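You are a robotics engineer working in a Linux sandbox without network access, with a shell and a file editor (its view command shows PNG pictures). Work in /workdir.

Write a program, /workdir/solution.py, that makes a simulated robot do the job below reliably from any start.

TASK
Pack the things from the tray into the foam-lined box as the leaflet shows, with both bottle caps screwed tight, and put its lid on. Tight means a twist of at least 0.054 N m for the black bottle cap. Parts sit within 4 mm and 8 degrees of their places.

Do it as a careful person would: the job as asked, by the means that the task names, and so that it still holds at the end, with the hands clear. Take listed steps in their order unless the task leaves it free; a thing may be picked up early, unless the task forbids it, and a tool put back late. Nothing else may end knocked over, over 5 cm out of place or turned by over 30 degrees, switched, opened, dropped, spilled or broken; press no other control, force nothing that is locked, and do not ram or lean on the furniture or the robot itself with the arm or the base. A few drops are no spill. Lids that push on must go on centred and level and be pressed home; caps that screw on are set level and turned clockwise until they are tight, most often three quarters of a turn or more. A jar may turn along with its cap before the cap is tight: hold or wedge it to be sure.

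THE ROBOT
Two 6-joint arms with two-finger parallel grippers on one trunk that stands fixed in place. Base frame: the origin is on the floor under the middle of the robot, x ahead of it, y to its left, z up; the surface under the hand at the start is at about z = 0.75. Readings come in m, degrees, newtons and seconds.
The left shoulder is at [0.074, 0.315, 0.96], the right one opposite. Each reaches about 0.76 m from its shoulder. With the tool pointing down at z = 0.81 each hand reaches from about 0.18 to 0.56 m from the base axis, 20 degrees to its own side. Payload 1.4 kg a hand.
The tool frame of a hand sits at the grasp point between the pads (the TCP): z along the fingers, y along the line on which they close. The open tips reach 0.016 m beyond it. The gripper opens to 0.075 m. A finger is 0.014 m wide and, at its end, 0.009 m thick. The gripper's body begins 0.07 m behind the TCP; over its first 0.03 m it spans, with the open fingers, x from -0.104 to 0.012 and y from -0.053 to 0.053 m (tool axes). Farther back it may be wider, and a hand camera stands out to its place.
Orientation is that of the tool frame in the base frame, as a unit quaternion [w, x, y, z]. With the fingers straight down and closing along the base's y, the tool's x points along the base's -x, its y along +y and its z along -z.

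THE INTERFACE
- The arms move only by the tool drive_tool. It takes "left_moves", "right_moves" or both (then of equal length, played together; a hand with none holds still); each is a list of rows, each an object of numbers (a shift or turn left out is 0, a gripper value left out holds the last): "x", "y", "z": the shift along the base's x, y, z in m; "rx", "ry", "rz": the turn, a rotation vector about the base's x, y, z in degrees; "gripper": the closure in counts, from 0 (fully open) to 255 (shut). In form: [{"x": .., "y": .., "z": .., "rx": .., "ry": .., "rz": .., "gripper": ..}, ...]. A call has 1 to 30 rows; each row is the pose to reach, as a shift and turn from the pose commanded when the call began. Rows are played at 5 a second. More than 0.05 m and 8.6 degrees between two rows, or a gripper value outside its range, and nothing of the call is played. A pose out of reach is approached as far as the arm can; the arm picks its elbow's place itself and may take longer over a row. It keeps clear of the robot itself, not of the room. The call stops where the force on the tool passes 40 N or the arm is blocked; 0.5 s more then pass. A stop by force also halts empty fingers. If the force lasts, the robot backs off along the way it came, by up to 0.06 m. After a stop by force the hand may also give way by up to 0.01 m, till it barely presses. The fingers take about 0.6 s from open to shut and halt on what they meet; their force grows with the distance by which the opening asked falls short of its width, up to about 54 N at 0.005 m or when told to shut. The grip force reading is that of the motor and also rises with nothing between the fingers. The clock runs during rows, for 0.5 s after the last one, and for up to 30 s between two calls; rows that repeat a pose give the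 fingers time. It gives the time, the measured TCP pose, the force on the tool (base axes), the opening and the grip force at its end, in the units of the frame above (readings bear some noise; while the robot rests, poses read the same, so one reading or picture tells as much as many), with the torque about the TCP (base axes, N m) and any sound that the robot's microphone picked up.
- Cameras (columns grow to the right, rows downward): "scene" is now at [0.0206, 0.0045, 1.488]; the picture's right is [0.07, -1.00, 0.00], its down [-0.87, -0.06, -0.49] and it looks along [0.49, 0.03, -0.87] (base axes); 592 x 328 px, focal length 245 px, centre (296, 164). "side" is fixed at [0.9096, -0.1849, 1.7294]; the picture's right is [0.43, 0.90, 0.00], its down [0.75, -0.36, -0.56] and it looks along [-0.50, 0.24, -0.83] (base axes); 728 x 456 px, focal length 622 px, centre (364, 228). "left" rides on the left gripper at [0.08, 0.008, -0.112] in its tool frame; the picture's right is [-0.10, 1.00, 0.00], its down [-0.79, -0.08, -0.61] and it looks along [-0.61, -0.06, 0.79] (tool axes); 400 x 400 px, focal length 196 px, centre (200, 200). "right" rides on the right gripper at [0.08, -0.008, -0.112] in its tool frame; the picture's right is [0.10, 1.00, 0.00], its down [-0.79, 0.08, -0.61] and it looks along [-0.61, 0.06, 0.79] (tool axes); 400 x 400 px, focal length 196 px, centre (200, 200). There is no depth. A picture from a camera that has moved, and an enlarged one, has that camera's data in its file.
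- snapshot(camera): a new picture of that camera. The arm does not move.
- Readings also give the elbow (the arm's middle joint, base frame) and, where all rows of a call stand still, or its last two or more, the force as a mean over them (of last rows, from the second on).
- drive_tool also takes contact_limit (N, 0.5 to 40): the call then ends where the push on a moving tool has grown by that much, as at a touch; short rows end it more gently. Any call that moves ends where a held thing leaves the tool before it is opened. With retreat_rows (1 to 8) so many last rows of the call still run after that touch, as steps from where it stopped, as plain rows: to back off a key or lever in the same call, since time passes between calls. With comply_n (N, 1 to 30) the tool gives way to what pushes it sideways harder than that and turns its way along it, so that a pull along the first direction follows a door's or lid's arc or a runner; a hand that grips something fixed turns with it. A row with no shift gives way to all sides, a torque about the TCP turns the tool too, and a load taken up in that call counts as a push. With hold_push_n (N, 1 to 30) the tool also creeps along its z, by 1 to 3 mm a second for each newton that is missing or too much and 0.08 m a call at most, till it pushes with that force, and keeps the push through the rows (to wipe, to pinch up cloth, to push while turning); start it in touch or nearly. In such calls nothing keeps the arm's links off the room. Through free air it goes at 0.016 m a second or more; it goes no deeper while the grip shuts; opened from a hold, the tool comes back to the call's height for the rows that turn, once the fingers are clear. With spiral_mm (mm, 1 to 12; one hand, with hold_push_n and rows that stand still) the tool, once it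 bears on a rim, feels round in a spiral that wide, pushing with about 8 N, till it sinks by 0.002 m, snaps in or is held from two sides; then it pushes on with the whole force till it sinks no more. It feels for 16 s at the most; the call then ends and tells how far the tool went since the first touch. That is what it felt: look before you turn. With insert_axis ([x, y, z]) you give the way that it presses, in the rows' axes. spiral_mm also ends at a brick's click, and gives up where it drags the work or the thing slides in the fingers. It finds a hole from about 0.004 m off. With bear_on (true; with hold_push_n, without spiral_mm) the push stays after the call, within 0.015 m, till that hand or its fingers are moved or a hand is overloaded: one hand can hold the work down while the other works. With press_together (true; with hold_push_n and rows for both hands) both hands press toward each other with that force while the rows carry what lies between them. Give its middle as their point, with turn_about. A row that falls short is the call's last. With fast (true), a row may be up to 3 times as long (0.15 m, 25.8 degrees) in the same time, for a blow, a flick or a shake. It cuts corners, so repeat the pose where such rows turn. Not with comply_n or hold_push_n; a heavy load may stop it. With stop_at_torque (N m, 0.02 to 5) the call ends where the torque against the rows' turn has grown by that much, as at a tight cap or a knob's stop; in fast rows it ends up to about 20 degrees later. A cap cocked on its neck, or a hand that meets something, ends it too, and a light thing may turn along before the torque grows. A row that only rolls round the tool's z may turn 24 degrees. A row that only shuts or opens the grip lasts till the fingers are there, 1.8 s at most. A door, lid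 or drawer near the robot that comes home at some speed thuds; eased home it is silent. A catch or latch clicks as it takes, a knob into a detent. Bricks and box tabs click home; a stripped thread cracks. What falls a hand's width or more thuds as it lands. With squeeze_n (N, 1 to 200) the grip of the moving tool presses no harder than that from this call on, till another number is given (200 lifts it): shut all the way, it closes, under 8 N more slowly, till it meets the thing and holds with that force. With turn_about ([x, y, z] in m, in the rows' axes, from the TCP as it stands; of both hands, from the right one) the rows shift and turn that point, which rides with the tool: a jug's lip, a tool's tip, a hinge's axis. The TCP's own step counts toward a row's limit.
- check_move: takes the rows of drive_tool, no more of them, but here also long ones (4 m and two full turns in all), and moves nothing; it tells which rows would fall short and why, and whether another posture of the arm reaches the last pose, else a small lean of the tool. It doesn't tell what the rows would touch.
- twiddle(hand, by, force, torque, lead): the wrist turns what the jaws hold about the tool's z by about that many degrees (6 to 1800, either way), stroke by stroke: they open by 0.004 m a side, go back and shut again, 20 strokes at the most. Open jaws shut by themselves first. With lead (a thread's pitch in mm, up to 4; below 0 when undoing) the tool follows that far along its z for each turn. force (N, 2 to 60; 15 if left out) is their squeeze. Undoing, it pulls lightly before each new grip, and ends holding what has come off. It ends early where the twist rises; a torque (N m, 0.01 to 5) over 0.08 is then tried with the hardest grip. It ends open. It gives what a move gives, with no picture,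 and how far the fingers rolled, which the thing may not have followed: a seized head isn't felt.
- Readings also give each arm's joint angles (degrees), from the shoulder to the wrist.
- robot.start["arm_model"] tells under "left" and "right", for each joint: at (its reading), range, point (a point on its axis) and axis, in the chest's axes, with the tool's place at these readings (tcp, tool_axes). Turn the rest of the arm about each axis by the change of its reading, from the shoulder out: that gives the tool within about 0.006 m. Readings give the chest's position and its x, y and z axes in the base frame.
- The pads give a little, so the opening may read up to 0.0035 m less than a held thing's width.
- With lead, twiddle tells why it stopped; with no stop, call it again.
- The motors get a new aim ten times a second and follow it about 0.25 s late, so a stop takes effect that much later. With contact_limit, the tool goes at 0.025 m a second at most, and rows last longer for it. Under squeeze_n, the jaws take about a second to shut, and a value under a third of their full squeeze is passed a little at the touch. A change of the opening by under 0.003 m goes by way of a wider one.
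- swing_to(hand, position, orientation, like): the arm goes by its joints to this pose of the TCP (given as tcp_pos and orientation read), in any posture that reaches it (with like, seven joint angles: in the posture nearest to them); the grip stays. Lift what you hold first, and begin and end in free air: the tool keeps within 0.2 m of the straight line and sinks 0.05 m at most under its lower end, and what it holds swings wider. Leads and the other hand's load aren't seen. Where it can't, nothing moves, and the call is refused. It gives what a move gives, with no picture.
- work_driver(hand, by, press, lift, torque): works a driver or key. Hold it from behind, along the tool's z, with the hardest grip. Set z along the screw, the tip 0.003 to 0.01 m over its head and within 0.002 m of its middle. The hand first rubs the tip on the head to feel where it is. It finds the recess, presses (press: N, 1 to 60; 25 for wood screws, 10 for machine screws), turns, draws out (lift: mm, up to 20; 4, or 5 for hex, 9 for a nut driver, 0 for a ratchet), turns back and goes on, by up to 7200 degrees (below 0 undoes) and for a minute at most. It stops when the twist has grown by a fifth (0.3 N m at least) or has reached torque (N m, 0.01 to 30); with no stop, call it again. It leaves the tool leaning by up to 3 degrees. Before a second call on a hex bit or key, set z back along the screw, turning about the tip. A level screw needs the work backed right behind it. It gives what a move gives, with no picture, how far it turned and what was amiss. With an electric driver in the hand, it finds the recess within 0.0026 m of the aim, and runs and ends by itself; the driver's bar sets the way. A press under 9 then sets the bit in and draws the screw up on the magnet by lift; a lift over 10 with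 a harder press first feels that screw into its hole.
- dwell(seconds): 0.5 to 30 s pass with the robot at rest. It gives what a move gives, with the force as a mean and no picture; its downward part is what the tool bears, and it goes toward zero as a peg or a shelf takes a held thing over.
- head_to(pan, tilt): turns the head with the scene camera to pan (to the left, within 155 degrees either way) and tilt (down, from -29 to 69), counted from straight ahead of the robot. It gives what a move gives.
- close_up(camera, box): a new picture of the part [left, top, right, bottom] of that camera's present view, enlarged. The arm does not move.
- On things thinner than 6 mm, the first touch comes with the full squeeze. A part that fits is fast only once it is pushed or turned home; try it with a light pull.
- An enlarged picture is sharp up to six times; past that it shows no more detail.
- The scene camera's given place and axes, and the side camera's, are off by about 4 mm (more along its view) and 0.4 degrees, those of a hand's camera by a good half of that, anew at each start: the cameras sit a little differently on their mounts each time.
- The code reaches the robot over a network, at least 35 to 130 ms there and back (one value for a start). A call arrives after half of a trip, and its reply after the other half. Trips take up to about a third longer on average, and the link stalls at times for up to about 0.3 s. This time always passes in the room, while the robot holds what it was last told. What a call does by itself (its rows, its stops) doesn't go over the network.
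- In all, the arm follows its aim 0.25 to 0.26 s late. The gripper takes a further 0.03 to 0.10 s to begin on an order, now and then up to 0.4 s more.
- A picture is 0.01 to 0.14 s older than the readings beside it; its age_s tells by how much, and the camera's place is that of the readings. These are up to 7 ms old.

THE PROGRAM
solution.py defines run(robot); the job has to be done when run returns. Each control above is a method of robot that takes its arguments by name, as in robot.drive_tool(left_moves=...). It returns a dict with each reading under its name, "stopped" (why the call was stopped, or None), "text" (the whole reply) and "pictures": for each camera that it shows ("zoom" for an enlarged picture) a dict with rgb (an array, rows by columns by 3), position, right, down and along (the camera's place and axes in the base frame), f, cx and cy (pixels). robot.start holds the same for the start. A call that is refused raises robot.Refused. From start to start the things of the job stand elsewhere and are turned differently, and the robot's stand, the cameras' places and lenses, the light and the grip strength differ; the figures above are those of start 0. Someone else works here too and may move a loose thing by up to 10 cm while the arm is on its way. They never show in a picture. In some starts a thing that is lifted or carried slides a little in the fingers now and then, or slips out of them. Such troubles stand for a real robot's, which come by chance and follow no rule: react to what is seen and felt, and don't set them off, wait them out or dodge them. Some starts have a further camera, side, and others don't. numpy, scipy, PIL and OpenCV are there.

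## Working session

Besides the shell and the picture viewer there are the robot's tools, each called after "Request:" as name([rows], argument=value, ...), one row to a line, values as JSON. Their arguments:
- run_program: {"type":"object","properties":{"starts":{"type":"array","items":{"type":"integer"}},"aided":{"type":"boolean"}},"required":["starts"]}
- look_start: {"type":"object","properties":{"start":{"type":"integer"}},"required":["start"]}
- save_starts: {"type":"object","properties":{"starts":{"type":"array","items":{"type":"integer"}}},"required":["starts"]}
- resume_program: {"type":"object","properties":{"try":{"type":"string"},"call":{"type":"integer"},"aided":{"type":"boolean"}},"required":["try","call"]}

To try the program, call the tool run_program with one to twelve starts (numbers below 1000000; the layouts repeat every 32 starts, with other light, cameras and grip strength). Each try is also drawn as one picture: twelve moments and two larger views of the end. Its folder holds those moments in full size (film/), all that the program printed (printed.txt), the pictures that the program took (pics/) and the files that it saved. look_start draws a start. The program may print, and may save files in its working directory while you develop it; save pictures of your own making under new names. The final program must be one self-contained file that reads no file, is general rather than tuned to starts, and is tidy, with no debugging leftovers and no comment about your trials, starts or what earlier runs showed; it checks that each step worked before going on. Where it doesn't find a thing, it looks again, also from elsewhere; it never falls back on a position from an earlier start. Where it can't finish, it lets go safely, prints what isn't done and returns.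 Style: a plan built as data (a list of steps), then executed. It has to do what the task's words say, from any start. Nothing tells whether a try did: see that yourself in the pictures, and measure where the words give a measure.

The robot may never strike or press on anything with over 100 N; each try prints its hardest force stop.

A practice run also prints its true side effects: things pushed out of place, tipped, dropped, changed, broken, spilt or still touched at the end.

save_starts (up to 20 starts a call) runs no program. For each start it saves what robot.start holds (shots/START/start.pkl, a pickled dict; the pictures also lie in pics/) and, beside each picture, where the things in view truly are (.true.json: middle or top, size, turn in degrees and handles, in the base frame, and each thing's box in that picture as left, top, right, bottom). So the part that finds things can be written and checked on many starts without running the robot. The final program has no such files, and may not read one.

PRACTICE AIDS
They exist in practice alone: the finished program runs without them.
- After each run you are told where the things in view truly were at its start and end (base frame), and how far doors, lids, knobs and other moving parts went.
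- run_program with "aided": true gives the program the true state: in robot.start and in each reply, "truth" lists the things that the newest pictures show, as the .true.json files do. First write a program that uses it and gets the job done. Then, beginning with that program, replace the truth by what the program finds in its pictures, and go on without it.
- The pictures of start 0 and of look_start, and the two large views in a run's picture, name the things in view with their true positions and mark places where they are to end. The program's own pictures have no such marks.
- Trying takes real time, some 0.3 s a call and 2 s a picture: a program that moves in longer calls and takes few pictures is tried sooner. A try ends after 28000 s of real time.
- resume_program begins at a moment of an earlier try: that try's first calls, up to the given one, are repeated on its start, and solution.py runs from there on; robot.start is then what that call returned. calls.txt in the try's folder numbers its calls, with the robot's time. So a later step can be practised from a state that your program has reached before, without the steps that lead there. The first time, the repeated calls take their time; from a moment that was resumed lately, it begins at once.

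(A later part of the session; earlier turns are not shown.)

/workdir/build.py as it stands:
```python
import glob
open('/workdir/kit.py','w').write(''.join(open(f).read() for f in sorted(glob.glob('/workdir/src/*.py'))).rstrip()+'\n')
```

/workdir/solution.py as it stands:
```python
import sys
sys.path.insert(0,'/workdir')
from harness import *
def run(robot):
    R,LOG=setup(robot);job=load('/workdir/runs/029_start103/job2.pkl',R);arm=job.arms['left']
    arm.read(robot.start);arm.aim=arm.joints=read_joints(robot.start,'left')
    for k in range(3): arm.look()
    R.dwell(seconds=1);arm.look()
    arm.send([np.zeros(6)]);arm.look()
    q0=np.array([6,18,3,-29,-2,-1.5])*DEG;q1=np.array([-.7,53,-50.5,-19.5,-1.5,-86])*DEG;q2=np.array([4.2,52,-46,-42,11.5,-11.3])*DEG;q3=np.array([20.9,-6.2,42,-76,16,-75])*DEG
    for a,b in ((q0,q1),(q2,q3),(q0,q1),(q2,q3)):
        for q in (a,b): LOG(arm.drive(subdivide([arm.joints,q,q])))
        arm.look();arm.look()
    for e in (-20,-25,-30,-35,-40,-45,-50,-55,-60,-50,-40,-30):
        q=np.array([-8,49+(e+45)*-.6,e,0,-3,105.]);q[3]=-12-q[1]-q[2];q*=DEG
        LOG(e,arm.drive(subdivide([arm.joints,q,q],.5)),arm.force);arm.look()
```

```bash
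cd /workdir; for d in runs/025* runs/029*; do echo $(stat -c '%w %y' $d/log.txt | cut -c12-19,47-55) $d $(tail -1 $d/log.txt | cut -c1-25); done; free -m; nproc; grep -n "TROUBLE\|seated\| in \[\|rests" runs/029_start10[456]/log.txt | cut -c1-170 | grep -v "turn the cap"
```

```text
11:02:38 11:48:18 runs/025_start100 [1493 2137s 223c] saved 1
11:02:37 11:45:29 runs/025_start96 [1425 2014s 189c] == let
11:02:38 11:26:55 runs/025_start97 [793 1142s 115c] == let g
11:02:40 11:34:03 runs/025_start99 [438 1141s 579c] == let g
12:38:18 13:22:54 runs/029_start103 [895 2299s 639c] == let g
12:38:17 12:52:30 runs/029_start104 [397 759s 64c] == let go
12:38:18 12:53:36 runs/029_start105 [428 824s 62c] == let go
12:38:18 12:53:14 runs/029_start106 [428 817s 64c] == let go
               total        used        free      shared  buff/cache   available
Mem:            3987         354        3536          13         324        3632
Swap:              0           0           0
2
runs/029_start104/log.txt:52:[109 192s 30c]  in [0.4 -0.0 -14.5 | 0.1 0.2 -0.1] [-0.3  0.3 -1.5]
runs/029_start104/log.txt:55:[114 198s 30c]  seated teal bottle 0.82 0.81 161 [0.7 -0.1 -1.3 | 0.0 -0.1 -0.1] [0.6 0.3 -0.5 | 0.4 0.2 0.2]
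runs/029_start104/log.txt:70:[137 226s 32c]  in [1.4 0.7 -11.5 | -0.0 -0.2 -0.1] [-0.1  0.1  0.5]
runs/029_start104/log.txt:72:[141 230s 32c]  seated brown bottle 0.77 0.64 111 [0.1 0.2 -0.9 | -0.4 0.6 -0.4] [-0.9 0.2 7.6 | -2.0 -5.0 -0.1]
runs/029_start104/log.txt:90:[164 264s 35c]  in [-0.0 -0.1 -6.9 | 0.1 -0.0 0.2] [-0.8 -0.2  0.9]
runs/029_start104/log.txt:92:[168 268s 35c]  seated cap 0.86 0.85 69 [0.1 -0.1 -0.3 | -0.1 0.2 -0.1] [0.6 -1.0 2.0 | -0.3 -1.0 -0.0]
runs/029_start105/log.txt:49:[101 182s 27c]  in [0.2 -0.1 -13.0 | 0.1 -0.1 -0.0] [ 0.7 -0.5 -0.5]
runs/029_start105/log.txt:52:[106 187s 27c]  seated teal bottle 0.81 0.73 150 [0.3 0.3 -1.7 | -0.4 -0.4 -0.6] [0.2 1.2 3.5 | -2.0 0.5 -0.4]
runs/029_start105/log.txt:67:[130 217s 29c]  in [-0.8 -0.6 -13.4 | -0.0 0.2 -0.1] [ 0.7 -1.4 -0.4]
runs/029_start105/log.txt:69:[134 222s 29c]  seated brown bottle 0.8 0.75 121 [-0.2 -0.4 0.5 | 0.2 0.6 -0.2] [-0.0 -0.6 4.0 | 0.3 2.1 -0.6]
runs/029_start105/log.txt:87:[154 250s 32c]  in [1.2 -1.3 -2.2 | -0.4 -0.2 0.0] [ 0.6 -0.8  3.2]
runs/029_start105/log.txt:89:[155 250s 32c]  rests 0.84 43 [1.7 -1.5 -0.0 | -0.4 -0.2 0.2] [-0.5 -0.4 -0.0 | -0.1 0.2 -0.0]
runs/029_start105/log.txt:90:[158 254s 32c]  in [0.1 -0.4 -2.5 | -0.3 -0.0 0.0] [ 1.2 -1.6  0.9]
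runs/029_start105/log.txt:92:[159 254s 33c]  rests 0.73 42 [-1.2 -0.7 -0.1 | -0.2 0.2 0.3] [-1.6 -1.0 -0.1 | -0.1 0.3 0.0]
runs/029_start105/log.txt:93:[162 258s 33c]  in [-1.9 -1.6 1.2 | -0.7 0.2 -0.2] [ 1.5 -1.2  3.5]
runs/029_start105/log.txt:95:[163 258s 33c]  rests 0.85 44 [0.3 -1.0 0.1 | -0.7 0.1 -0.0] [1.5 0.9 0.1 | -0.0 -0.1 0.0]
runs/029_start105/log.txt:96:[166 262s 33c]  in [-0.7 1.0 -1.4 | 0.1 0.3 -0.3] [ 1.6 -0.9  3.1]
runs/029_start105/log.txt:98:[167 262s 33c]  rests 0.82 44 [-0.5 1.2 0.0 | 0.3 0.1 0.0] [-0.0 0.0 0.0 | 0.1 -0.0 0.0]
runs/029_start105/log.txt:99:[170 266s 33c]  in [-0.7 0.2 -3.4 | 0.1 0.1 -0.3] [0.  0.8 0. ]
runs/029_start105/log.txt:101:[171 266s 33c]  rests 0.76 42 [-1.2 -1.6 -0.1 | 0.1 0.3 -0.0] [-1.5 -0.9 -0.1 | -0.1 0.3 0.0]
runs/029_start105/log.txt:102:[174 270s 33c]  in [-0.9 -1.0 1.2 | -0.6 0.4 -0.2] [ 1.7 -1.7  3.4]
runs/029_start105/log.txt:104:[175 270s 33c]  rests 0.86 43 [0.9 -0.1 0.1 | -0.7 0.3 -0.1] [1.4 0.8 0.1 | -0.1 -0.0 0.0]
runs/029_start105/log.txt:105:[178 274s 33c]  in [0.5 2.2 -1.1 | 0.0 -0.1 0.1] [ 0.5 -0.5  2.6]
runs/029_start105/log.txt:107:[179 274s 33c]  rests 0.83 42 [0.2 2.3 0.0 | 0.2 -0.2 0.4] [0.1 0.2 0.0 | 0.1 -0.1 0.0]
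runs/029_start105/log.txt:108:[182 278s 33c]  in [-0.2 -0.6 -1.6 | 0.2 -0.0 -0.5] [-0.8  1.   2.8]
runs/029_start105/log.txt:110:[183 278s 33c]  rests 0.86 42 [2.0 -1.3 0.0 | 0.1 0.0 -0.2] [-0.2 -0.2 0.0 | -0.2 0.1 -0.0]
runs/029_start105/log.txt:111:[186 282s 33c]  in [-1.1 0.2 -3.8 | -0.1 0.1 0.0] [0.3 0.9 0.5]
runs/029_start105/log.txt:113:[187 282s 33c]  rests 0.77 42 [-2.3 0.9 -0.1 | -0.1 0.2 0.2] [-1.5 -1.0 -0.1 | -0.2 0.2 0.0]
runs/029_start105/log.txt:114:[190 287s 33c]  in [-1.6 -0.9 -4.5 | 0.1 0.2 -0.3] [ 2.1 -1.8  0.9]
runs/029_start105/log.txt:116:[194 291s 33c]  seated cap 0.84 0.8 70 [0.7 0.3 -0.1 | 0.0 0.4 0.1] [-0.2 -0.6 2.1 | -1.2 1.4 -0.2]
runs/029_start106/log.txt:50:[106 188s 28c]  in [0.3 -0.2 -1.1 | 0.3 -0.2 -0.3] [-0.1 -1.6  9.7]
runs/029_start106/log.txt:52:[107 188s 28c]  rests 0.71 116 [-0.0 -0.4 -0.3 | 0.2 0.3 -0.7] [0.1 -0.0 -0.3 | -0.1 0.7 -0.1]
runs/029_start106/log.txt:53:[110 192s 28c]  in [0.8 -0.2 -0.7 | -0.0 0.4 0.1] [-0.7 -1.4  9.8]
runs/029_start106/log.txt:55:[111 192s 28c]  rests 0.73 117 [0.2 -0.2 -0.2 | -0.0 0.3 0.0] [-0.2 -0.1 -0.2 | 0.1 -0.1 0.1]
runs/029_start106/log.txt:56:[114 196s 28c]  in [-0.3 0.8 -0.4 | -0.2 0.4 0.5] [-1.2 -1.1  8.5]
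runs/029_start106/log.txt:58:[115 196s 28c]  rests 0.73 118 [-1.0 0.5 -0.3 | -0.2 0.9 0.4] [-0.6 -0.0 -0.3 | 0.0 0.6 0.1]
runs/029_start106/log.txt:59:[118 200s 28c]  in [0.0 -0.3 -0.4 | -0.0 0.2 -0.3] [-0.5 -1.1  8.3]
runs/029_start106/log.txt:61:[119 200s 28c]  rests 0.74 117 [0.5 0.3 -0.2 | -0.2 0.0 -0.4] [0.6 -0.0 -0.2 | -0.2 -0.1 0.0]
runs/029_start106/log.txt:62:[122 204s 28c]  in [1.3 -0.0 -0.4 | -0.2 -0.2 0.2] [-1.4 -1.1  9.4]
runs/029_start106/log.txt:64:[123 204s 28c]  rests 0.77 117 [-0.3 -0.4 -0.1 | -0.1 -0.4 -0.1] [0.2 0.0 -0.1 | 0.1 -0.1 -0.0]
runs/029_start106/log.txt:65:[126 208s 28c]  in [2.3 -0.9 -8.4 | -0.1 -0.1 0.7] [ 0.5 -1.4  0.6]
runs/029_start106/log.txt:67:[130 212s 29c]  seated teal bottle 0.72 0.62 111 [0.3 -0.4 -0.9 | -0.2 -0.1 1.3] [-0.2 0.5 4.5 | 1.3 -3.2 0.4]
runs/029_start106/log.txt:82:[151 241s 30c]  in [-0.4 -0.9 -10.1 | -0.1 0.2 0.0] [ 0.  -0.1 -0.5]
runs/029_start106/log.txt:84:[155 245s 30c]  seated brown bottle 0.74 0.53 113 [-0.2 -0.5 -0.4 | 0.7 0.2 -0.1] [-0.7 -0.4 7.9 | 2.1 6.3 0.4]
runs/029_start106/log.txt:102:[179 282s 34c]  in [0.3 0.3 -6.9 | -0.0 0.0 -0.1] [ 0.3  0.5 -0.7]
runs/029_start106/log.txt:104:[183 286s 35c]  seated cap 0.79 0.72 58 [-0.4 -0.1 -1.5 | -0.3 0.2 -0.1] [-1.3 -0.7 3.0 | -0.2 -1.0 -0.1]
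```

```bash
cd /workdir && printf "import sys\nsys.path.insert(0,'/workdir')\nfrom harness import *\ndef run(robot): full(robot)\n" > solution.py && python build.py && wc -l src/*.py kit.py && cat harness.py && free -m
```

```text
   161 src/10_geo.py
    99 src/20_shape.py
   104 src/30_cat.py
   228 src/40_see.py
    38 src/45_room.py
    86 src/50_arm.py
   209 src/55_move.py
   195 src/60_plan.py
   145 src/62_find.py
   357 src/70_job.py
   331 src/75_work.py
   194 src/80_run.py
    20 src/99_dev.py
  2167 kit.py
  4334 total
import sys,pickle,time,traceback,os
sys.path.insert(0,'/workdir')
os.environ.setdefault('OMP_NUM_THREADS','1');os.environ.setdefault('OPENBLAS_NUM_THREADS','1')
import numpy as np,cv2
cv2.setNumThreads(1)
import kit
from kit import *
np.set_printoptions(precision=3,suppress=True,linewidth=220)
class Rec:
    """Wraps the robot; appends every call and reply to rec.pkl (pictures stay in pics/)."""
    def __init__(s,robot):
        s._r=robot;s.start=robot.start;s.Refused=robot.Refused;s.n=0;s.t=0;s.last=robot.start
        with open('rec.pkl','wb') as f: pickle.dump((0,'start',{},strip(robot.start)),f)
    def __getattr__(s,name):
        if name.startswith('_'): raise AttributeError(name)
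        def call(**k):
            r=getattr(s._r,name)(**k);s.n+=1;s.t=r.get('t',s.t);s.last=r
            with open('rec.pkl','ab') as f: pickle.dump((s.n,name,k,strip(r)),f)
            return r
        return call
def strip(r):
    r=dict(r)
    if r.get('pictures'): r['pictures']={c:{k:v for k,v in p.items() if k!='rgb'} for c,p in r['pictures'].items()}
    return r
def setup(robot):
    R=Rec(robot);open('log.txt','w').close();open('views.pkl','wb').close()
    def LOG(*w):
        with open('log.txt','a') as f: print('[%d %.0fs %.0fc]'%(R.n,R.t,time.process_time()),*w,file=f)
    kit.LOG=LOG
    look=kit.Arm.look
    def logged(s,*a,**k):
        v=look(s,*a,**k);v.n=R.n
        with open('views.pkl','ab') as f: pickle.dump(dict(n=R.n,side=s.side,tag=getattr(R,'__dict__').get('tag'),pose=v.pose,tool=s.tool,opening=s.opening,joints=s.joints,f=v.focal,c=v.centre),f)
        return v
    kit.Arm.look=logged
    return R,LOG
def save(job,name):
    r=job.robot;job.robot=None
    for a in job.arms.values(): a.robot=None
    pickle.dump(job,open(name,'wb'))
    job.robot=r
    for a in job.arms.values(): a.robot=r
def SHOW(view,shape,pose):
    with open('fits.pkl','ab') as f: pickle.dump((getattr(view,'n',0),next((k for k,s in SHAPES.items() if s is shape),'box'),pose),f)
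kit.SHOW=SHOW
KIND={'brown bath':'brown bottle','teal mouth':'teal bottle','blue trave':'battery','pink soap ':'soap','black trav':'adaptor','white mat ':'heater','orange cub':'charger','white cabl':'white reel','red cable ':'red reel','white show':'white tube','green hand':'green tube','yellow pla':'plasters','purple cot':'cotton buds','beige thre':'thread'}
def truthparts(T):
    out=[]
    for t in T:
        k=KIND.get(t['name'][:10])
        if k is None: continue
        p=standing(*t['centre'][:2],t['foot_top_z'][0],t['yaw']*DEG)
        out.append(Part(k,p@postures(SHAPES[k])[1] if t['tilt']>45 else p))
    return out
def load(name,R):
    job=pickle.load(open(name,'rb'));job.robot=R
    for a in job.arms.values(): a.robot=R
    return job
def full(robot,resume=None,first=0):
    R,LOG=setup(robot);attempt=kit.attempt;count=[first]
    def logged(job,title,*actions):
        R.tag=title[:14];LOG('==',title,len(actions))
        try: ok=attempt(job,title,*actions)
        except Exception:
            LOG('CRASH',traceback.format_exc()[-900:]);raise
        if ok and title!='let go':
            count[0]+=1;save(job,f'job{count[0]}.pkl');LOG('saved',count[0])
        return ok
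    kit.attempt=logged
    if resume:
        job=load(resume,R);kit.Job=lambda robot:job;kit.PLAN=kit.PLAN[first:]
    kit.run(R)
               total        used        free      shared  buff/cache   available
Mem:            3987         353        3536          13         324        3633
Swap:              0           0           0
```

```bash
cd /workdir && cat src/80_run.py
```

```text
# ---------------------------------------------------------------- caps, lid and recovery

PITCH = 0.0025
CAP_Z, TIGHT_CAP_Z = 0.066, 0.062   # of a cap's foot in the box's frame, when it is set on and when it is tight
LEAST_TURN = 240 * DEG
CAP_SQUEEZE = 12        # N
TWIST = 0.07            # N m at which a stroke ends; the job asks for 0.054
CAP_WIDTH = 0.019       # leaves the open fingers a little less than the usual gap
STROKE_STEP = 6 * DEG


class Job(Packer):
    def stroke_for(self, cap):
        """The arm that can turn a cap farthest at one go, and its grasps along that stroke, clockwise."""
        yaws = -np.arange(0, 2 * np.pi, STROKE_STEP)
        pose = self.box @ shift(*(inverse(self.box) @ cap.pose)[:2, 3], TIGHT_CAP_Z)
        obstacles = self.obstacles(self.bottle_for(cap.place), *self.caps())
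        strokes = []
        for arm, slant in itertools.product(self.arms.values(), np.array([0, 15, 30, -15, 45]) * DEG):
            tools = turn(Z, yaws) @ shift(z=0.0105) @ turn(Y, slant) @ shift(z=0.016) @ POINT_DOWN
            costs = station_costs(arm, pose, Grasps(tools, np.full(len(yaws), CAP_WIDTH), 0 * yaws), obstacles, 0.003)
            good = np.tile(np.isfinite(costs) & (arm.model.leeway(pose @ tools) > 5 * DEG), 2)
            for first in range(len(yaws)):
                length = np.argmin(good[first:])
                strokes.append((min(length * STROKE_STEP, 150 * DEG) - 2 * abs(slant) + 0.001 * length, length, arm,
                                np.roll(tools, -first, 0)[:length]))
        _, length, arm, tools = max(strokes, key=lambda stroke: stroke[0] - 9 * (stroke[1] < 7))
        if length < 7:
            raise Trouble('no hand can turn the cap')
        return arm, inverse(cap.pose) @ shift(z=cap.pose[Z, 3] - pose[Z, 3]) @ pose @ tools

    def caps(self):
        return [part for part in self.parts if part.kind == 'cap' and part.place]

    def twist(self, arm, cap, stroke, squeeze, **options):
        """Grips a cap, turns it along a stroke and goes back open; gives the clockwise angle and why it ended."""
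        arm.settle(cap.pose @ stroke[0], 0.001)
        arm.grip(0, squeeze)
        if arm.empty:
            cap.place = None
            self.forget(cap)
            raise Lost('the cap is not on its bottle')
        start, angles = arm.tool, -np.unwrap(yaw_of(stroke @ inverse(stroke[0])))
        path = arm.model.joints(shift(z=-0.0015 - PITCH * angles / (2 * np.pi)) @ cap.pose @ stroke)
        stopped = arm.drive(subdivide([arm.joints, *path[1:], path[-1]]), gain=0, **options)
        reached = np.linalg.norm(path - arm.joints, axis=1).argmin()
        LOG(' twist', round(angles[reached] / DEG), (stopped or '')[:45], D(start, arm.tool), arm.torque, arm.force, arm.opening, [t for t in TEXT(arm.text) if 'stopped' not in t])
        if stopped:
            centre = shift(*cap.pose[:3, 3])
            eased = centre @ turn(Z, 4 * DEG) @ inverse(centre) @ arm.tool
            arm.drive(subdivide([arm.joints, arm.model.joints(eased)]), gain=0)
        arm.grip(CAP_WIDTH + 2 * FINGER_GAP)
        cap.turned += angles[reached]
        cap.pose[Z, 3] = self.box[Z, 3] + max(CAP_Z - PITCH * max(cap.turned, 0) / (2 * np.pi), TIGHT_CAP_Z)
        arm.drive(subdivide([arm.joints, *arm.model.joints(cap.pose @ stroke[reached::-1])]))
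        return angles[reached], stopped

    def screw_on(self, name):
        """Sets a cap on its bottle and turns it until two strokes in a row end at the twist that makes it tight.

        The light grip slips before the thread can be harmed. A cap that jams early is undone, to be set on anew.
        """
        self.pack(name)
        cap, stalls = self.packed(name), 0
        arm, stroke = self.stroke_for(cap)
        LOG('screw', arm.side, len(stroke) * STROKE_STEP / DEG, np.arccos(-stroke[0][2, 2].clip(-1, 1)) / DEG)
        self.reach_round(arm, cap, stroke[0], CAP_WIDTH)
        for _ in range(4 + int(8 * np.pi / (len(stroke) * STROKE_STEP))):
            angle, stopped = self.twist(arm, cap, stroke, CAP_SQUEEZE + max(cap.turned - 4 * np.pi, 0), stop_at_torque=TWIST)
            if stopped and 'torque' not in stopped:
                raise Trouble(f'the hand was stopped at the cap: {stopped}')
            stalls = 0 if not stopped else stalls + 1 if angle < 40 * DEG else 1
            if stalls == 2:
                break
        jammed = stalls < 2 or cap.turned < LEAST_TURN
        if jammed or not self.sits_down(arm, cap):
            self.unscrew(arm, cap, stroke)
            raise Trouble(f'the {name} did not get tight')

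    def sits_down(self, arm, cap):
        """Whether a cap shows level, and as far down on its bottle as a tight one."""
        arm.rise()
        view = arm.look(cap.corners, 0.06)
        self.check_box([view], cap.pose, spread((0.3, 0.3, 3), (3, 3, 1)))
        found = fit(cap.shape, cap.pose, [view], spread(2, (0.7, 0.7, 3)), self.blockers(cap))
        LOG(' screwed', round(cap.turned / DEG), round(found.support, 2), D(cap.pose, found.pose), (inverse(self.box) @ found.pose)[:3, 3] / MM)
        SHOW(view, cap.shape, found.pose)
        return found.support > 0.45 and found.pose[Z, 3] < self.box[Z, 3] + CAP_Z - 0.0005 and found.pose[Z, Z] > np.cos(6 * DEG)

    def unscrew(self, arm, cap, stroke):
        self.reach_round(arm, cap, stroke[-1], CAP_WIDTH)
        cap.turned = min(cap.turned, 4 * np.pi)
        for _ in range(2 + int(cap.turned / (len(stroke) * STROKE_STEP))):
            self.twist(arm, cap, stroke[::-1], 2 * CAP_SQUEEZE)
        cap.place, cap.turned = None, 0

    def inspect(self):
        """Makes sure, before the lid hides them, where the box is and that the parts are still in their places."""
        arm, parts = self.arms['right'], [part for part in self.parts if part.place]
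        views = self.tour(arm, np.array([apply(part.pose, part.shape.middle)[0] for part in parts]), 4)
        self.check_box(views, self.box, spread((0.1, 0.1, 1), (4, 4, 1)))
        for part in parts:
            found = refine(part.shape, part.pose, views, spread(2, 1.5), 2 * MM, self.blockers(part))
            LOG(' inspect', part.place, round(found.support, 2), found.count, D(part.pose, found.pose))
            if found.count > 60 and found.support < 0.65 and part.kind != 'cap' and 'bottle' not in part.kind:
                self.check_seat(arm, part, part.place, inverse(self.box) @ part.pose, views)

    def close(self):
        self.pack(*POCKETS)
        if not self.holder():
            self.inspect()
        self.pack('lid')

    def uncover(self):
        """Takes a lid that is not home from the box back to the table."""
        self.errand, leg = (None, ()), self.plan(self.lid, None)
        if leg is None:
            raise Trouble('no hand can take the lid')
        self.pick(leg.arm, self.lid, leg)
        self.deliver(leg.arm, leg)

    def clear_hands(self):
        """Gives up a part that has slipped out, and takes the hands up from between things."""
        for arm in self.arms.values():
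            if arm.part and arm.empty:
                self.forget(arm.part)
                arm.part = None
            if arm.room(arm.tool, self.surroundings())[0] < 0.005:
                arm.rise()

    def recover(self):
        """Finds out anew where things are, after a trouble."""
        self.clear_hands()
        if not self.surveys:
            return
        if self.loose('lid') and self.lid.pose[Z, 3] > TABLE_Z + 0.04:
            self.uncover()
        moved = self.follow_box()
        if self.loose('lid') and not self.arms['right'].part:
            self.find_lid()
        if self.missing() or not moved and set(self.loose()) - {self.lid}:
            self.survey()

    def put_back(self):
        """Sets down what a hand still holds."""
        if arm := self.holder():
            end = self.way_back(arm).end
            self.hover(arm, end @ inverse(arm.held))
            self.set_down(arm, end)


# ---------------------------------------------------------------- the plan

TRIES = 6
PLAN = [  # what each step is for, its method and the arguments
    ('find the box and calibrate the arms', Job.prepare, ()),
    ('find the lid', Job.find_lid, ()),
    ('find the parts', Job.survey, ()),
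    ('pack the bottles', Job.pack, ('teal bottle', 'brown bottle')),
    ("screw on the teal bottle's cap", Job.screw_on, ('teal cap',)),
    ("screw on the brown bottle's cap", Job.screw_on, ('brown cap',)),
    ('pack the soap and the batteries', Job.pack, ('soap', 'left battery', 'right battery')),
    ('pack the plugs', Job.pack, ('charger', 'adaptor', 'heater')),
    ('pack the reels', Job.pack, ('red reel', 'white reel')),
    ('pack the tubes', Job.pack, ('green tube', 'white tube')),
    ('pack the cartons', Job.pack, ('thread', 'plasters', 'cotton buds')),
    ('check the box and put the lid on', Job.close, ()),
    ('take the hands away', Job.park, ())]


def attempt(job, title, *actions):
    """Carries out some actions; tells whether they worked."""
    try:
        for action in actions:
            action()
    except (Trouble, job.robot.Refused, ValueError) as trouble:
        print(f'Trouble in "{title}": {trouble}')
        LOG('TROUBLE', title, repr(trouble), WHERE(trouble))
        return False
    return True


def run(robot):
    job = Job(robot)
    for number, (title, method, arguments) in enumerate(PLAN):
        step = partial(method, job, *arguments)
        if not (attempt(job, title, step) or any(attempt(job, title, job.recover, step) for _ in range(TRIES))):
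            for action in (job.clear_hands, job.put_back, job.park):
                attempt(job, 'let go', action)
            print('Not done:', '; '.join(title for title, *_ in PLAN[number:]))
            return
    print('The box is packed and closed.')
```

Request:
run_program(starts=[107,108,109,110,111,112,113,114])

```text
start 107: the program ran to its end; ended at 1712 s after 1147 calls; force stops 0; side effects: none; picture: runs/031_start107/film.png
truly, at the start (base frame, m): foam-lined travel box middle [0.439, -0.205, 0.795], turned 93.0 degrees; brown bath oil bottle middle [0.352, 0.149, 0.785], turned -3.0 degrees; teal mouthwash bottle middle [0.415, 0.159, 0.785], turned 173.0 degrees; blue travel battery middle [0.623, 0.235, 0.787], turned -90.0 degrees; blue travel battery middle [0.623, 0.095, 0.787], turned -90.0 degrees; pink soap carton middle [0.495, 0.195, 0.782], turned -90.0 degrees; black travel adaptor middle [0.551, 0.205, 0.785], turned 51.0 degrees; white mat heater middle [0.711, 0.131, 0.786], turned 94.0 degrees; orange cube charger middle [0.495, 0.13, 0.782], turned -90.0 degrees; white cable reel middle [0.559, 0.07, 0.784], turned -90.0 degrees; red cable reel middle [0.527, 0.275, 0.784], turned -85.0 degrees; white shower gel tube middle [0.512, 0.078, 0.792], turned 24.0 degrees; green hand cream tube middle [0.431, 0.265, 0.792], turned -90.0 degrees; yellow plaster carton middle [0.353, 0.089, 0.779], turned -116.0 degrees; purple cotton bud carton middle [0.547, 0.144, 0.79], turned -110.0 degrees; beige thread carton middle [0.431, 0.198, 0.777], turned -90.0 degrees
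truly, at the end (base frame, m): foam-lined travel box middle [0.439, -0.205, 0.795], turned 93.0 degrees; brown bath oil bottle middle [0.495, -0.22, 0.791], turned -85.0 degrees; teal mouthwash bottle middle [0.492, -0.184, 0.791], turned 93.0 degrees; pink soap carton middle [0.377, -0.208, 0.788], turned -87.0 degrees; black travel adaptor middle [0.439, -0.303, 0.791], turned -88.0 degrees; white mat heater middle [0.436, -0.239, 0.796], turned 93.0 degrees; orange cube charger middle [0.433, -0.191, 0.788], turned -88.0 degrees; red cable reel middle [0.429, -0.099, 0.79], turned -87.0 degrees; green hand cream tube middle [0.491, -0.146, 0.798], turned 92.0 degrees; yellow plaster carton middle [0.498, -0.308, 0.785], turned -88.0 degrees; purple cotton bud carton middle [0.49, -0.114, 0.796], turned 93.0 degrees; travel box lid middle [0.438, -0.205, 0.838], turned -87.0 degrees; black bottle cap middle [0.492, -0.184, 0.822], turned 36.0 degrees
The box is packed and closed.

start 108: the program ran to its end; ended at 1313 s after 815 calls; force stops 0; side effects: none; picture: runs/031_start108/film.png
truly, at the start (base frame, m): foam-lined travel box middle [0.318, -0.098, 0.795], turned -92.0 degrees; brown bath oil bottle middle [0.306, 0.089, 0.785], turned -85.0 degrees; teal mouthwash bottle middle [0.287, 0.242, 0.785], turned -33.0 degrees; blue travel battery middle [0.523, 0.285, 0.787], turned -90.0 degrees; blue travel battery middle [0.523, 0.145, 0.787], turned -90.0 degrees; pink soap carton middle [0.336, 0.248, 0.782], turned -102.0 degrees; black travel adaptor middle [0.479, 0.289, 0.785], turned -85.0 degrees; white mat heater middle [0.613, 0.166, 0.786], turned -32.0 degrees; orange cube charger middle [0.415, 0.263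, 0.782], turned 178.0 degrees; white cable reel middle [0.453, 0.1, 0.784], turned 107.0 degrees; red cable reel middle [0.383, 0.307, 0.784], turned -27.0 degrees; white shower gel tube middle [0.245, 0.099, 0.792], turned -38.0 degrees; green hand cream tube middle [0.446, 0.212, 0.792], turned -57.0 degrees; yellow plaster carton middle [0.27, 0.156, 0.779], turned 149.0 degrees; purple cotton bud carton middle [0.404, 0.079, 0.79], turned -92.0 degrees; beige thread carton middle [0.431, 0.166, 0.777], turned -3.0 degrees
truly, at the end (base frame, m): foam-lined travel box middle [0.319, -0.098, 0.795], turned -92.0 degrees; brown bath oil bottle middle [0.264, -0.079, 0.791], turned -91.0 degrees; teal mouthwash bottle middle [0.263, -0.115, 0.791], turned 89.0 degrees; blue travel battery middle [0.376, -0.178, 0.793], turned -92.0 degrees; blue travel battery middle [0.383, -0.022, 0.793], turned 88.0 degrees; pink soap carton middle [0.379, -0.101, 0.788], turned -92.0 degrees; black travel adaptor middle [0.328, 0.0, 0.791], turned 88.0 degrees; white mat heater middle [0.325, -0.065, 0.796], turned -92.0 degrees; orange cube charger middle [0.322, -0.113, 0.788], turned 88.0 degrees; white cable reel middle [0.322, -0.156, 0.79], turned 87.0 degrees; red cable reel middle [0.32, -0.205, 0.79], turned -92.0 degrees; white shower gel tube middle [0.265, -0.039, 0.798], turned 88.0 degrees; green hand cream tube middle [0.261, -0.152, 0.798], turned -92.0 degrees; yellow plaster carton middle [0.268, 0.009, 0.785], turned 88.0 degrees; purple cotton bud carton middle [0.26, -0.187, 0.796], turned -92.0 degrees; beige thread carton middle [0.259, -0.216, 0.783], turned -2.0 degrees
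Trouble in "pack the tubes": the fingers did not get round the white tube
The box is packed and closed.

start 109: the program ran to its end; ended at 1099 s after 568 calls; force stops 2, the hardest at 42 N; side effects: kit pack1 is still touched; picture: runs/031_start109/film.png
truly, at the start (base frame, m): foam-lined travel box middle [0.389, -0.054, 0.795], turned -95.0 degrees; brown bath oil bottle middle [0.375, 0.249, 0.785], turned 157.0 degrees; teal mouthwash bottle middle [0.32, 0.302, 0.785], turned -92.0 degrees; blue travel battery middle [0.577, 0.328, 0.787], turned -92.0 degrees; blue travel battery middle [0.663, 0.155, 0.783], turned -88.0 degrees; pink soap carton middle [0.418, 0.297, 0.782], turned -92.0 degrees; black travel adaptor middle [0.514, 0.356, 0.785], turned -92.0 degrees; white mat heater middle [0.51, 0.261, 0.79], turned -92.0 degrees; orange cube charger middle [0.528, 0.155, 0.782], turned -108.0 degrees; white cable reel middle [0.664, 0.266, 0.78], turned 57.0 degrees; red cable reel middle [0.333, 0.253, 0.784], turned -93.0 degrees; white shower gel tube middle [0.555, 0.203, 0.792], turned -139.0 degrees; green hand cream tube middle [0.369, 0.367, 0.792], turned 156.0 degrees; yellow plaster carton middle [0.403, 0.163, 0.779], turned -12.0 degrees; purple cotton bud carton middle [0.455, 0.186, 0.79], turned -43.0 degrees; beige thread carton middle [0.333, 0.151, 0.777], turned 87.0 degrees
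truly, at the end (base frame, m): foam-lined travel box middle [0.364, -0.095, 0.795], turned -96.0 degrees; brown bath oil bottle middle [0.311, -0.072, 0.791], turned 85.0 degrees; teal mouthwash bottle middle [0.308, -0.108, 0.791], turned 84.0 degrees; blue travel battery middle [0.24, 0.553, 0.906], turned -125.0 degrees; blue travel battery middle [0.663, 0.155, 0.783], turned -88.0 degrees; pink soap carton middle [0.426, -0.101, 0.788], turned -95.0 degrees; black travel adaptor middle [0.514, 0.356, 0.785], turned -92.0 degrees; white mat heater middle [0.51, 0.261, 0.79], turned -92.0 degrees; orange cube charger middle [0.528, 0.155, 0.782], turned -108.0 degrees; white cable reel middle [0.664, 0.266, 0.78], turned 57.0 degrees; red cable reel middle [0.333, 0.253, 0.784], turned -93.0 degrees; white shower gel tube middle [0.555, 0.203, 0.792], turned -139.0 degrees; green hand cream tube middle [0.334, 0.398, 0.763], turned -105.0 degrees; yellow plaster carton middle [0.403, 0.163, 0.779], turned -12.0 degrees; purple cotton bud carton middle [0.455, 0.186, 0.79], turned -43.0 degrees; beige thread carton middle [0.334, 0.151, 0.777], turned 87.0 degrees
Trouble in "pack the soap and the batteries": the left arm was stopped: out of reach
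Trouble in "pack the soap and the batteries": the left arm was stopped: out of reach
Trouble in "pack the soap and the batteries": the left arm was stopped: out of reach
Trouble in "pack the soap and the batteries": the left arm was stopped: out of reach
Trouble in "pack the soap and the batteries": the left arm was stopped: out of reach
Trouble in "pack the soap and the batteries": the box is not where it was
Trouble in "pack the soap and the batteries": the box is not where it was
Trouble in "let go": something is in the way of the battery
Not done: pack the soap and the batteries; pack the plugs; pack the reels; pack the tubes; pack the cartons; check the box and put the lid on; take the hands away

start 110: the program ran to its end; ended at 1554 s after 931 calls; force stops 0; side effects: none; picture: runs/031_start110/film.png
truly, at the start (base frame, m): foam-lined travel box middle [0.314, -0.059, 0.795], turned -93.0 degrees; brown bath oil bottle middle [0.536, 0.223, 0.785], turned -95.0 degrees; teal mouthwash bottle middle [0.267, 0.298, 0.785], turned -90.0 degrees; blue travel battery middle [0.454, 0.432, 0.783], turned 177.0 degrees; blue travel battery middle [0.616, 0.154, 0.783], turned -101.0 degrees; pink soap carton middle [0.532, 0.336, 0.782], turned -38.0 degrees; black travel adaptor middle [0.459, 0.36, 0.785], turned -90.0 degrees; white mat heater middle [0.509, 0.285, 0.79], turned -8.0 degrees; orange cube charger middle [0.402, 0.249, 0.782], turned -106.0 degrees; white cable reel middle [0.459, 0.17, 0.784], turned -90.0 degrees; red cable reel middle [0.309, 0.154, 0.784], turned 31.0 degrees; white shower gel tube middle [0.364, 0.131, 0.792], turned -56.0 degrees; green hand cream tube middle [0.411, 0.36, 0.792], turned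 23.0 degrees; yellow plaster carton middle [0.284, 0.398, 0.779], turned -4.0 degrees; purple cotton bud carton middle [0.409, 0.145, 0.79], turned -6.0 degrees; beige thread carton middle [0.532, 0.159, 0.777], turned 92.0 degrees
truly, at the end (base frame, m): foam-lined travel box middle [0.314, -0.059, 0.795], turned -93.0 degrees; brown bath oil bottle middle [0.261, -0.04, 0.791], turned -92.0 degrees; blue travel battery middle [0.379, 0.014, 0.793], turned 87.0 degrees; pink soap carton middle [0.374, -0.063, 0.788], turned -93.0 degrees; black travel adaptor middle [0.324, 0.037, 0.791], turned 87.0 degrees; white mat heater middle [0.321, -0.026, 0.796], turned -92.0 degrees; orange cube charger middle [0.319, -0.076, 0.788], turned 87.0 degrees; white cable reel middle [0.316, -0.118, 0.79], turned -94.0 degrees; white shower gel tube middle [0.262, 0.002, 0.798], turned -93.0 degrees; green hand cream tube middle [0.257, -0.112, 0.798], turned -93.0 degrees; yellow plaster carton middle [0.265, 0.048, 0.785], turned -93.0 degrees; purple cotton bud carton middle [0.256, -0.146, 0.796], turned -93.0 degrees; beige thread carton middle [0.253, -0.176, 0.783], turned 177.0 degrees; travel box lid middle [0.313, -0.059, 0.838], turned -93.0 degrees; red switch of the socket block middle [0.33, 0.605, 0.778], turned to -12.0 degrees (shut -12.0, open 12.0); grey serving tray middle [0.395, 0.265, 0.756], turned -90.0 degrees
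truly, parts that move: red switch of the socket block turns from -12 (shut) to 12 (open) degrees: -12 at the start, -12 to -12 on the way, -12 at the end
Trouble in "pack the bottles": the heater is not where it was
Trouble in "pack the cartons": the fingers did not get round the thread
The box is packed and closed.

start 111: the program ran to its end; ended at 1636 s after 1065 calls; force stops 0; side effects: none; picture: runs/031_start111/film.png
truly, at the start (base frame, m): foam-lined travel box middle [0.362, -0.046, 0.795], turned -94.0 degrees; brown bath oil bottle middle [0.401, 0.304, 0.785], turned -77.0 degrees; teal mouthwash bottle middle [0.553, 0.15, 0.785], turned 97.0 degrees; blue travel battery middle [0.573, 0.335, 0.787], turned -90.0 degrees; blue travel battery middle [0.659, 0.211, 0.783], turned 105.0 degrees; pink soap carton middle [0.445, 0.295, 0.782], turned -90.0 degrees; black travel adaptor middle [0.509, 0.36, 0.785], turned -90.0 degrees; white mat heater middle [0.509, 0.265, 0.79], turned -90.0 degrees; orange cube charger middle [0.424, 0.237, 0.782], turned 23.0 degrees; white cable reel middle [0.509, 0.17, 0.784], turned -90.0 degrees; red cable reel middle [0.463, 0.145, 0.784], turned 63.0 degrees; white shower gel tube middle [0.594, 0.201, 0.792], turned 78.0 degrees; green hand cream tube middle [0.381, 0.365, 0.792], turned -90.0 degrees; yellow plaster carton middle [0.334, 0.211, 0.779], turned -59.0 degrees; purple cotton bud carton middle [0.356, 0.317, 0.79], turned 22.0 degrees; beige thread carton middle [0.354, 0.267, 0.777], turned -91.0 degrees
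truly, at the end (base frame, m): foam-lined travel box middle [0.362, -0.046, 0.795], turned -94.0 degrees; green hand cream tube middle [0.303, -0.097, 0.798], turned 86.0 degrees; yellow plaster carton middle [0.313, 0.064, 0.785], turned -94.0 degrees; purple cotton bud carton middle [0.302, -0.132, 0.796], turned -93.0 degrees; beige thread carton middle [0.3, -0.161, 0.783], turned 177.0 degrees; travel box lid middle [0.362, -0.046, 0.838], turned -94.0 degrees; black bottle cap middle [0.307, -0.061, 0.822], turned -148.0 degrees; red switch of the socket block middle [0.38, 0.605, 0.778], turned to -12.0 degrees (shut -12.0, open 12.0); grey serving tray middle [0.445, 0.265, 0.756], turned -90.0 degrees
truly, parts that move: red switch of the socket block turns from -12 (shut) to 12 (open) degrees: -12 at the start, -12 to -12 on the way, -12 at the end
Trouble in "pack the soap and the batteries": the battery does not go into its place
Trouble in "pack the soap and the batteries": the battery does not go into its place
The box is packed and closed.

start 112: the program ran to its end; ended at 2851 s after 1195 calls; force stops 0; side effects: kit cream on the floor; picture: runs/031_start112/film.png
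truly, at the start (base frame, m): foam-lined travel box middle [0.416, 0.057, 0.795], turned -90.0 degrees; brown bath oil bottle middle [0.45, 0.31, 0.785], turned -16.0 degrees; teal mouthwash bottle middle [0.571, 0.439, 0.785], turned 6.0 degrees; blue travel battery middle [0.623, 0.435, 0.787], turned -90.0 degrees; blue travel battery middle [0.623, 0.295, 0.787], turned -90.0 degrees; pink soap carton middle [0.493, 0.49, 0.782], turned 72.0 degrees; black travel adaptor middle [0.563, 0.563, 0.781], turned -26.0 degrees; white mat heater middle [0.563, 0.331, 0.79], turned 64.0 degrees; orange cube charger middle [0.423, 0.261, 0.782], turned -118.0 degrees; white cable reel middle [0.75, 0.284, 0.78], turned 34.0 degrees; red cable reel middle [0.544, 0.384, 0.784], turned -8.0 degrees; white shower gel tube middle [0.548, 0.238, 0.792], turned 50.0 degrees; green hand cream tube middle [0.447, 0.414, 0.792], turned -132.0 degrees; yellow plaster carton middle [0.367, 0.332, 0.779], turned -90.0 degrees; purple cotton bud carton middle [0.511, 0.432, 0.79], turned -113.0 degrees; beige thread carton middle [0.354, 0.234, 0.777], turned -32.0 degrees
truly, at the end (base frame, m): foam-lined travel box middle [0.417, 0.057, 0.795], turned -90.0 degrees; brown bath oil bottle middle [0.363, 0.075, 0.791], turned -91.0 degrees; teal mouthwash bottle middle [0.363, 0.039, 0.791], turned -88.0 degrees; blue travel battery middle [0.478, 0.136, 0.793], turned 90.0 degrees; blue travel battery middle [0.478, -0.019, 0.793], turned -90.0 degrees; pink soap carton middle [0.477, 0.057, 0.788], turned 90.0 degrees; black travel adaptor middle [0.423, 0.155, 0.791], turned -90.0 degrees; white mat heater middle [0.421, 0.091, 0.796], turned -90.0 degrees; orange cube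 charger middle [0.423, 0.043, 0.788], turned 90.0 degrees; white cable reel middle [0.422, 0.0, 0.79], turned -91.0 degrees; red cable reel middle [0.422, -0.05, 0.79], turned -90.0 degrees; white shower gel tube middle [0.548, 0.238, 0.792], turned 50.0 degrees; green hand cream tube middle [0.148, 0.351, 0.007], turned -177.0 degrees; yellow plaster carton middle [0.367, 0.332, 0.779], turned -90.0 degrees; purple cotton bud carton middle [0.511, 0.432, 0.79], turned -113.0 degrees; beige thread carton middle [0.354, 0.234, 0.777], turned -32.0 degrees
Trouble in "screw on the brown bottle's cap": the cap does not go into its place
Trouble in "pack the tubes": the green tube has slipped out of the fingers
Trouble in "pack the tubes": not found: green tube
Trouble in "pack the tubes": not found: green tube
Trouble in "pack the tubes": not found: green tube
Trouble in "pack the tubes": not found: green tube
Trouble in "pack the tubes": not found: green tube
Trouble in "pack the tubes": not found: green tube
Not done: pack the tubes; pack the cartons; check the box and put the lid on; take the hands away

start 113: the program ran to its end; ended at 985 s after 430 calls; force stops 0; side effects: none; picture: runs/031_start113/film.png
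truly, at the start (base frame, m): foam-lined travel box middle [0.351, -0.06, 0.795], turned -89.0 degrees; brown bath oil bottle middle [0.377, 0.274, 0.785], turned 164.0 degrees; teal mouthwash bottle middle [0.444, 0.368, 0.785], turned 69.0 degrees; blue travel battery middle [0.523, 0.335, 0.787], turned -90.0 degrees; blue travel battery middle [0.523, 0.195, 0.787], turned -90.0 degrees; pink soap carton middle [0.316, 0.348, 0.782], turned 95.0 degrees; black travel adaptor middle [0.51, 0.481, 0.781], turned -1.0 degrees; white mat heater middle [0.615, 0.265, 0.786], turned -170.0 degrees; orange cube charger middle [0.395, 0.23, 0.782], turned -90.0 degrees; white cable reel middle [0.595, 0.147, 0.78], turned -174.0 degrees; red cable reel middle [0.31, 0.282, 0.784], turned 107.0 degrees; white shower gel tube middle [0.472, 0.275, 0.792], turned 176.0 degrees; green hand cream tube middle [0.357, 0.355, 0.792], turned 107.0 degrees; yellow plaster carton middle [0.465, 0.171, 0.779], turned -147.0 degrees; purple cotton bud carton middle [0.286, 0.171, 0.79], turned -4.0 degrees; beige thread carton middle [0.275, 0.355, 0.777], turned 95.0 degrees
truly, at the end (base frame, m): foam-lined travel box middle [0.351, -0.06, 0.795], turned -89.0 degrees; brown bath oil bottle middle [0.295, -0.044, 0.791], turned 92.0 degrees; teal mouthwash bottle middle [0.296, -0.079, 0.791], turned 91.0 degrees; blue travel battery middle [0.523, 0.335, 0.787], turned -90.0 degrees; blue travel battery middle [0.523, 0.195, 0.787], turned -90.0 degrees; pink soap carton middle [0.316, 0.348, 0.782], turned 95.0 degrees; black travel adaptor middle [0.51, 0.481, 0.781], turned -1.0 degrees; white mat heater middle [0.615, 0.265, 0.786], turned -170.0 degrees; orange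 cube charger middle [0.395, 0.23, 0.782], turned -90.0 degrees; white cable reel middle [0.595, 0.147, 0.78], turned -174.0 degrees; red cable reel middle [0.31, 0.282, 0.784], turned 107.0 degrees; white shower gel tube middle [0.472, 0.275, 0.792], turned 176.0 degrees; green hand cream tube middle [0.357, 0.355, 0.792], turned 107.0 degrees; yellow plaster carton middle [0.465, 0.171, 0.779], turned -147.0 degrees; purple cotton bud carton middle [0.286, 0.171, 0.79], turned -4.0 degrees; beige thread carton middle [0.275, 0.355, 0.777], turned 95.0 degrees
Trouble in "screw on the teal bottle's cap": the left arm was stopped: out of reach
Trouble in "screw on the teal bottle's cap": the left arm was stopped: out of reach
Trouble in "screw on the teal bottle's cap": the left arm was stopped: out of reach
Trouble in "screw on the teal bottle's cap": the left arm was stopped: out of reach
Trouble in "screw on the teal bottle's cap": the left arm was stopped: out of reach
Trouble in "screw on the teal bottle's cap": the left arm was stopped: out of reach
Trouble in "screw on the teal bottle's cap": the left arm was stopped: out of reach
Not done: screw on the teal bottle's cap; screw on the brown bottle's cap; pack the soap and the batteries; pack the plugs; pack the reels; pack the tubes; pack the cartons; check the box and put the lid on; take the hands away

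start 114: the program ran to its end; ended at 1273 s after 779 calls; force stops 0; side effects: none; picture: runs/031_start114/film.png
truly, at the start (base frame, m): foam-lined travel box middle [0.386, -0.059, 0.795], turned -94.0 degrees; brown bath oil bottle middle [0.377, 0.312, 0.785], turned -96.0 degrees; teal mouthwash bottle middle [0.317, 0.298, 0.785], turned -90.0 degrees; blue travel battery middle [0.558, 0.472, 0.783], turned 10.0 degrees; blue travel battery middle [0.573, 0.195, 0.787], turned -90.0 degrees; pink soap carton middle [0.358, 0.204, 0.782], turned -133.0 degrees; black travel adaptor middle [0.509, 0.36, 0.785], turned -90.0 degrees; white mat heater middle [0.509, 0.265, 0.79], turned -90.0 degrees; orange cube charger middle [0.428, 0.189, 0.782], turned 65.0 degrees; white cable reel middle [0.652, 0.161, 0.78], turned 124.0 degrees; red cable reel middle [0.57, 0.374, 0.784], turned -131.0 degrees; white shower gel tube middle [0.366, 0.145, 0.792], turned 154.0 degrees; green hand cream tube middle [0.392, 0.393, 0.792], turned 49.0 degrees; yellow plaster carton middle [0.317, 0.232, 0.779], turned -90.0 degrees; purple cotton bud carton middle [0.514, 0.187, 0.79], turned -164.0 degrees; beige thread carton middle [0.369, 0.271, 0.777], turned 161.0 degrees
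truly, at the end (base frame, m): foam-lined travel box middle [0.387, -0.059, 0.795], turned -94.0 degrees; brown bath oil bottle middle [0.333, -0.037, 0.791], turned 87.0 degrees; teal mouthwash bottle middle [0.331, -0.074, 0.791], turned 85.0 degrees; blue travel battery middle [0.453, 0.015, 0.793], turned -94.0 degrees; blue travel battery middle [0.443, -0.138, 0.793], turned -94.0 degrees; pink soap carton middle [0.447, -0.063, 0.788], turned -94.0 degrees; black travel adaptor middle [0.399, 0.04, 0.791], turned -93.0 degrees; white mat heater middle [0.394, -0.026, 0.796], turned 86.0 degrees; orange cube charger middle [0.39, -0.074, 0.788], turned 87.0 degrees; white cable reel middle [0.388, -0.116, 0.79], turned 86.0 degrees; red cable reel middle [0.385, -0.165, 0.79], turned 86.0 degrees; white shower gel tube middle [0.336, 0.003, 0.798], turned 87.0 degrees; green hand cream tube middle [0.328, -0.11, 0.798], turned -93.0 degrees; yellow plaster carton middle [0.338, 0.05, 0.785], turned 86.0 degrees; purple cotton bud carton middle [0.326, -0.145, 0.796], turned 86.0 degrees; beige thread carton middle [0.324, -0.174, 0.783], turned -94.0 degrees
Trouble in "check the box and put the lid on": the lid has slipped out of the fingers
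The box is packed and closed.
```

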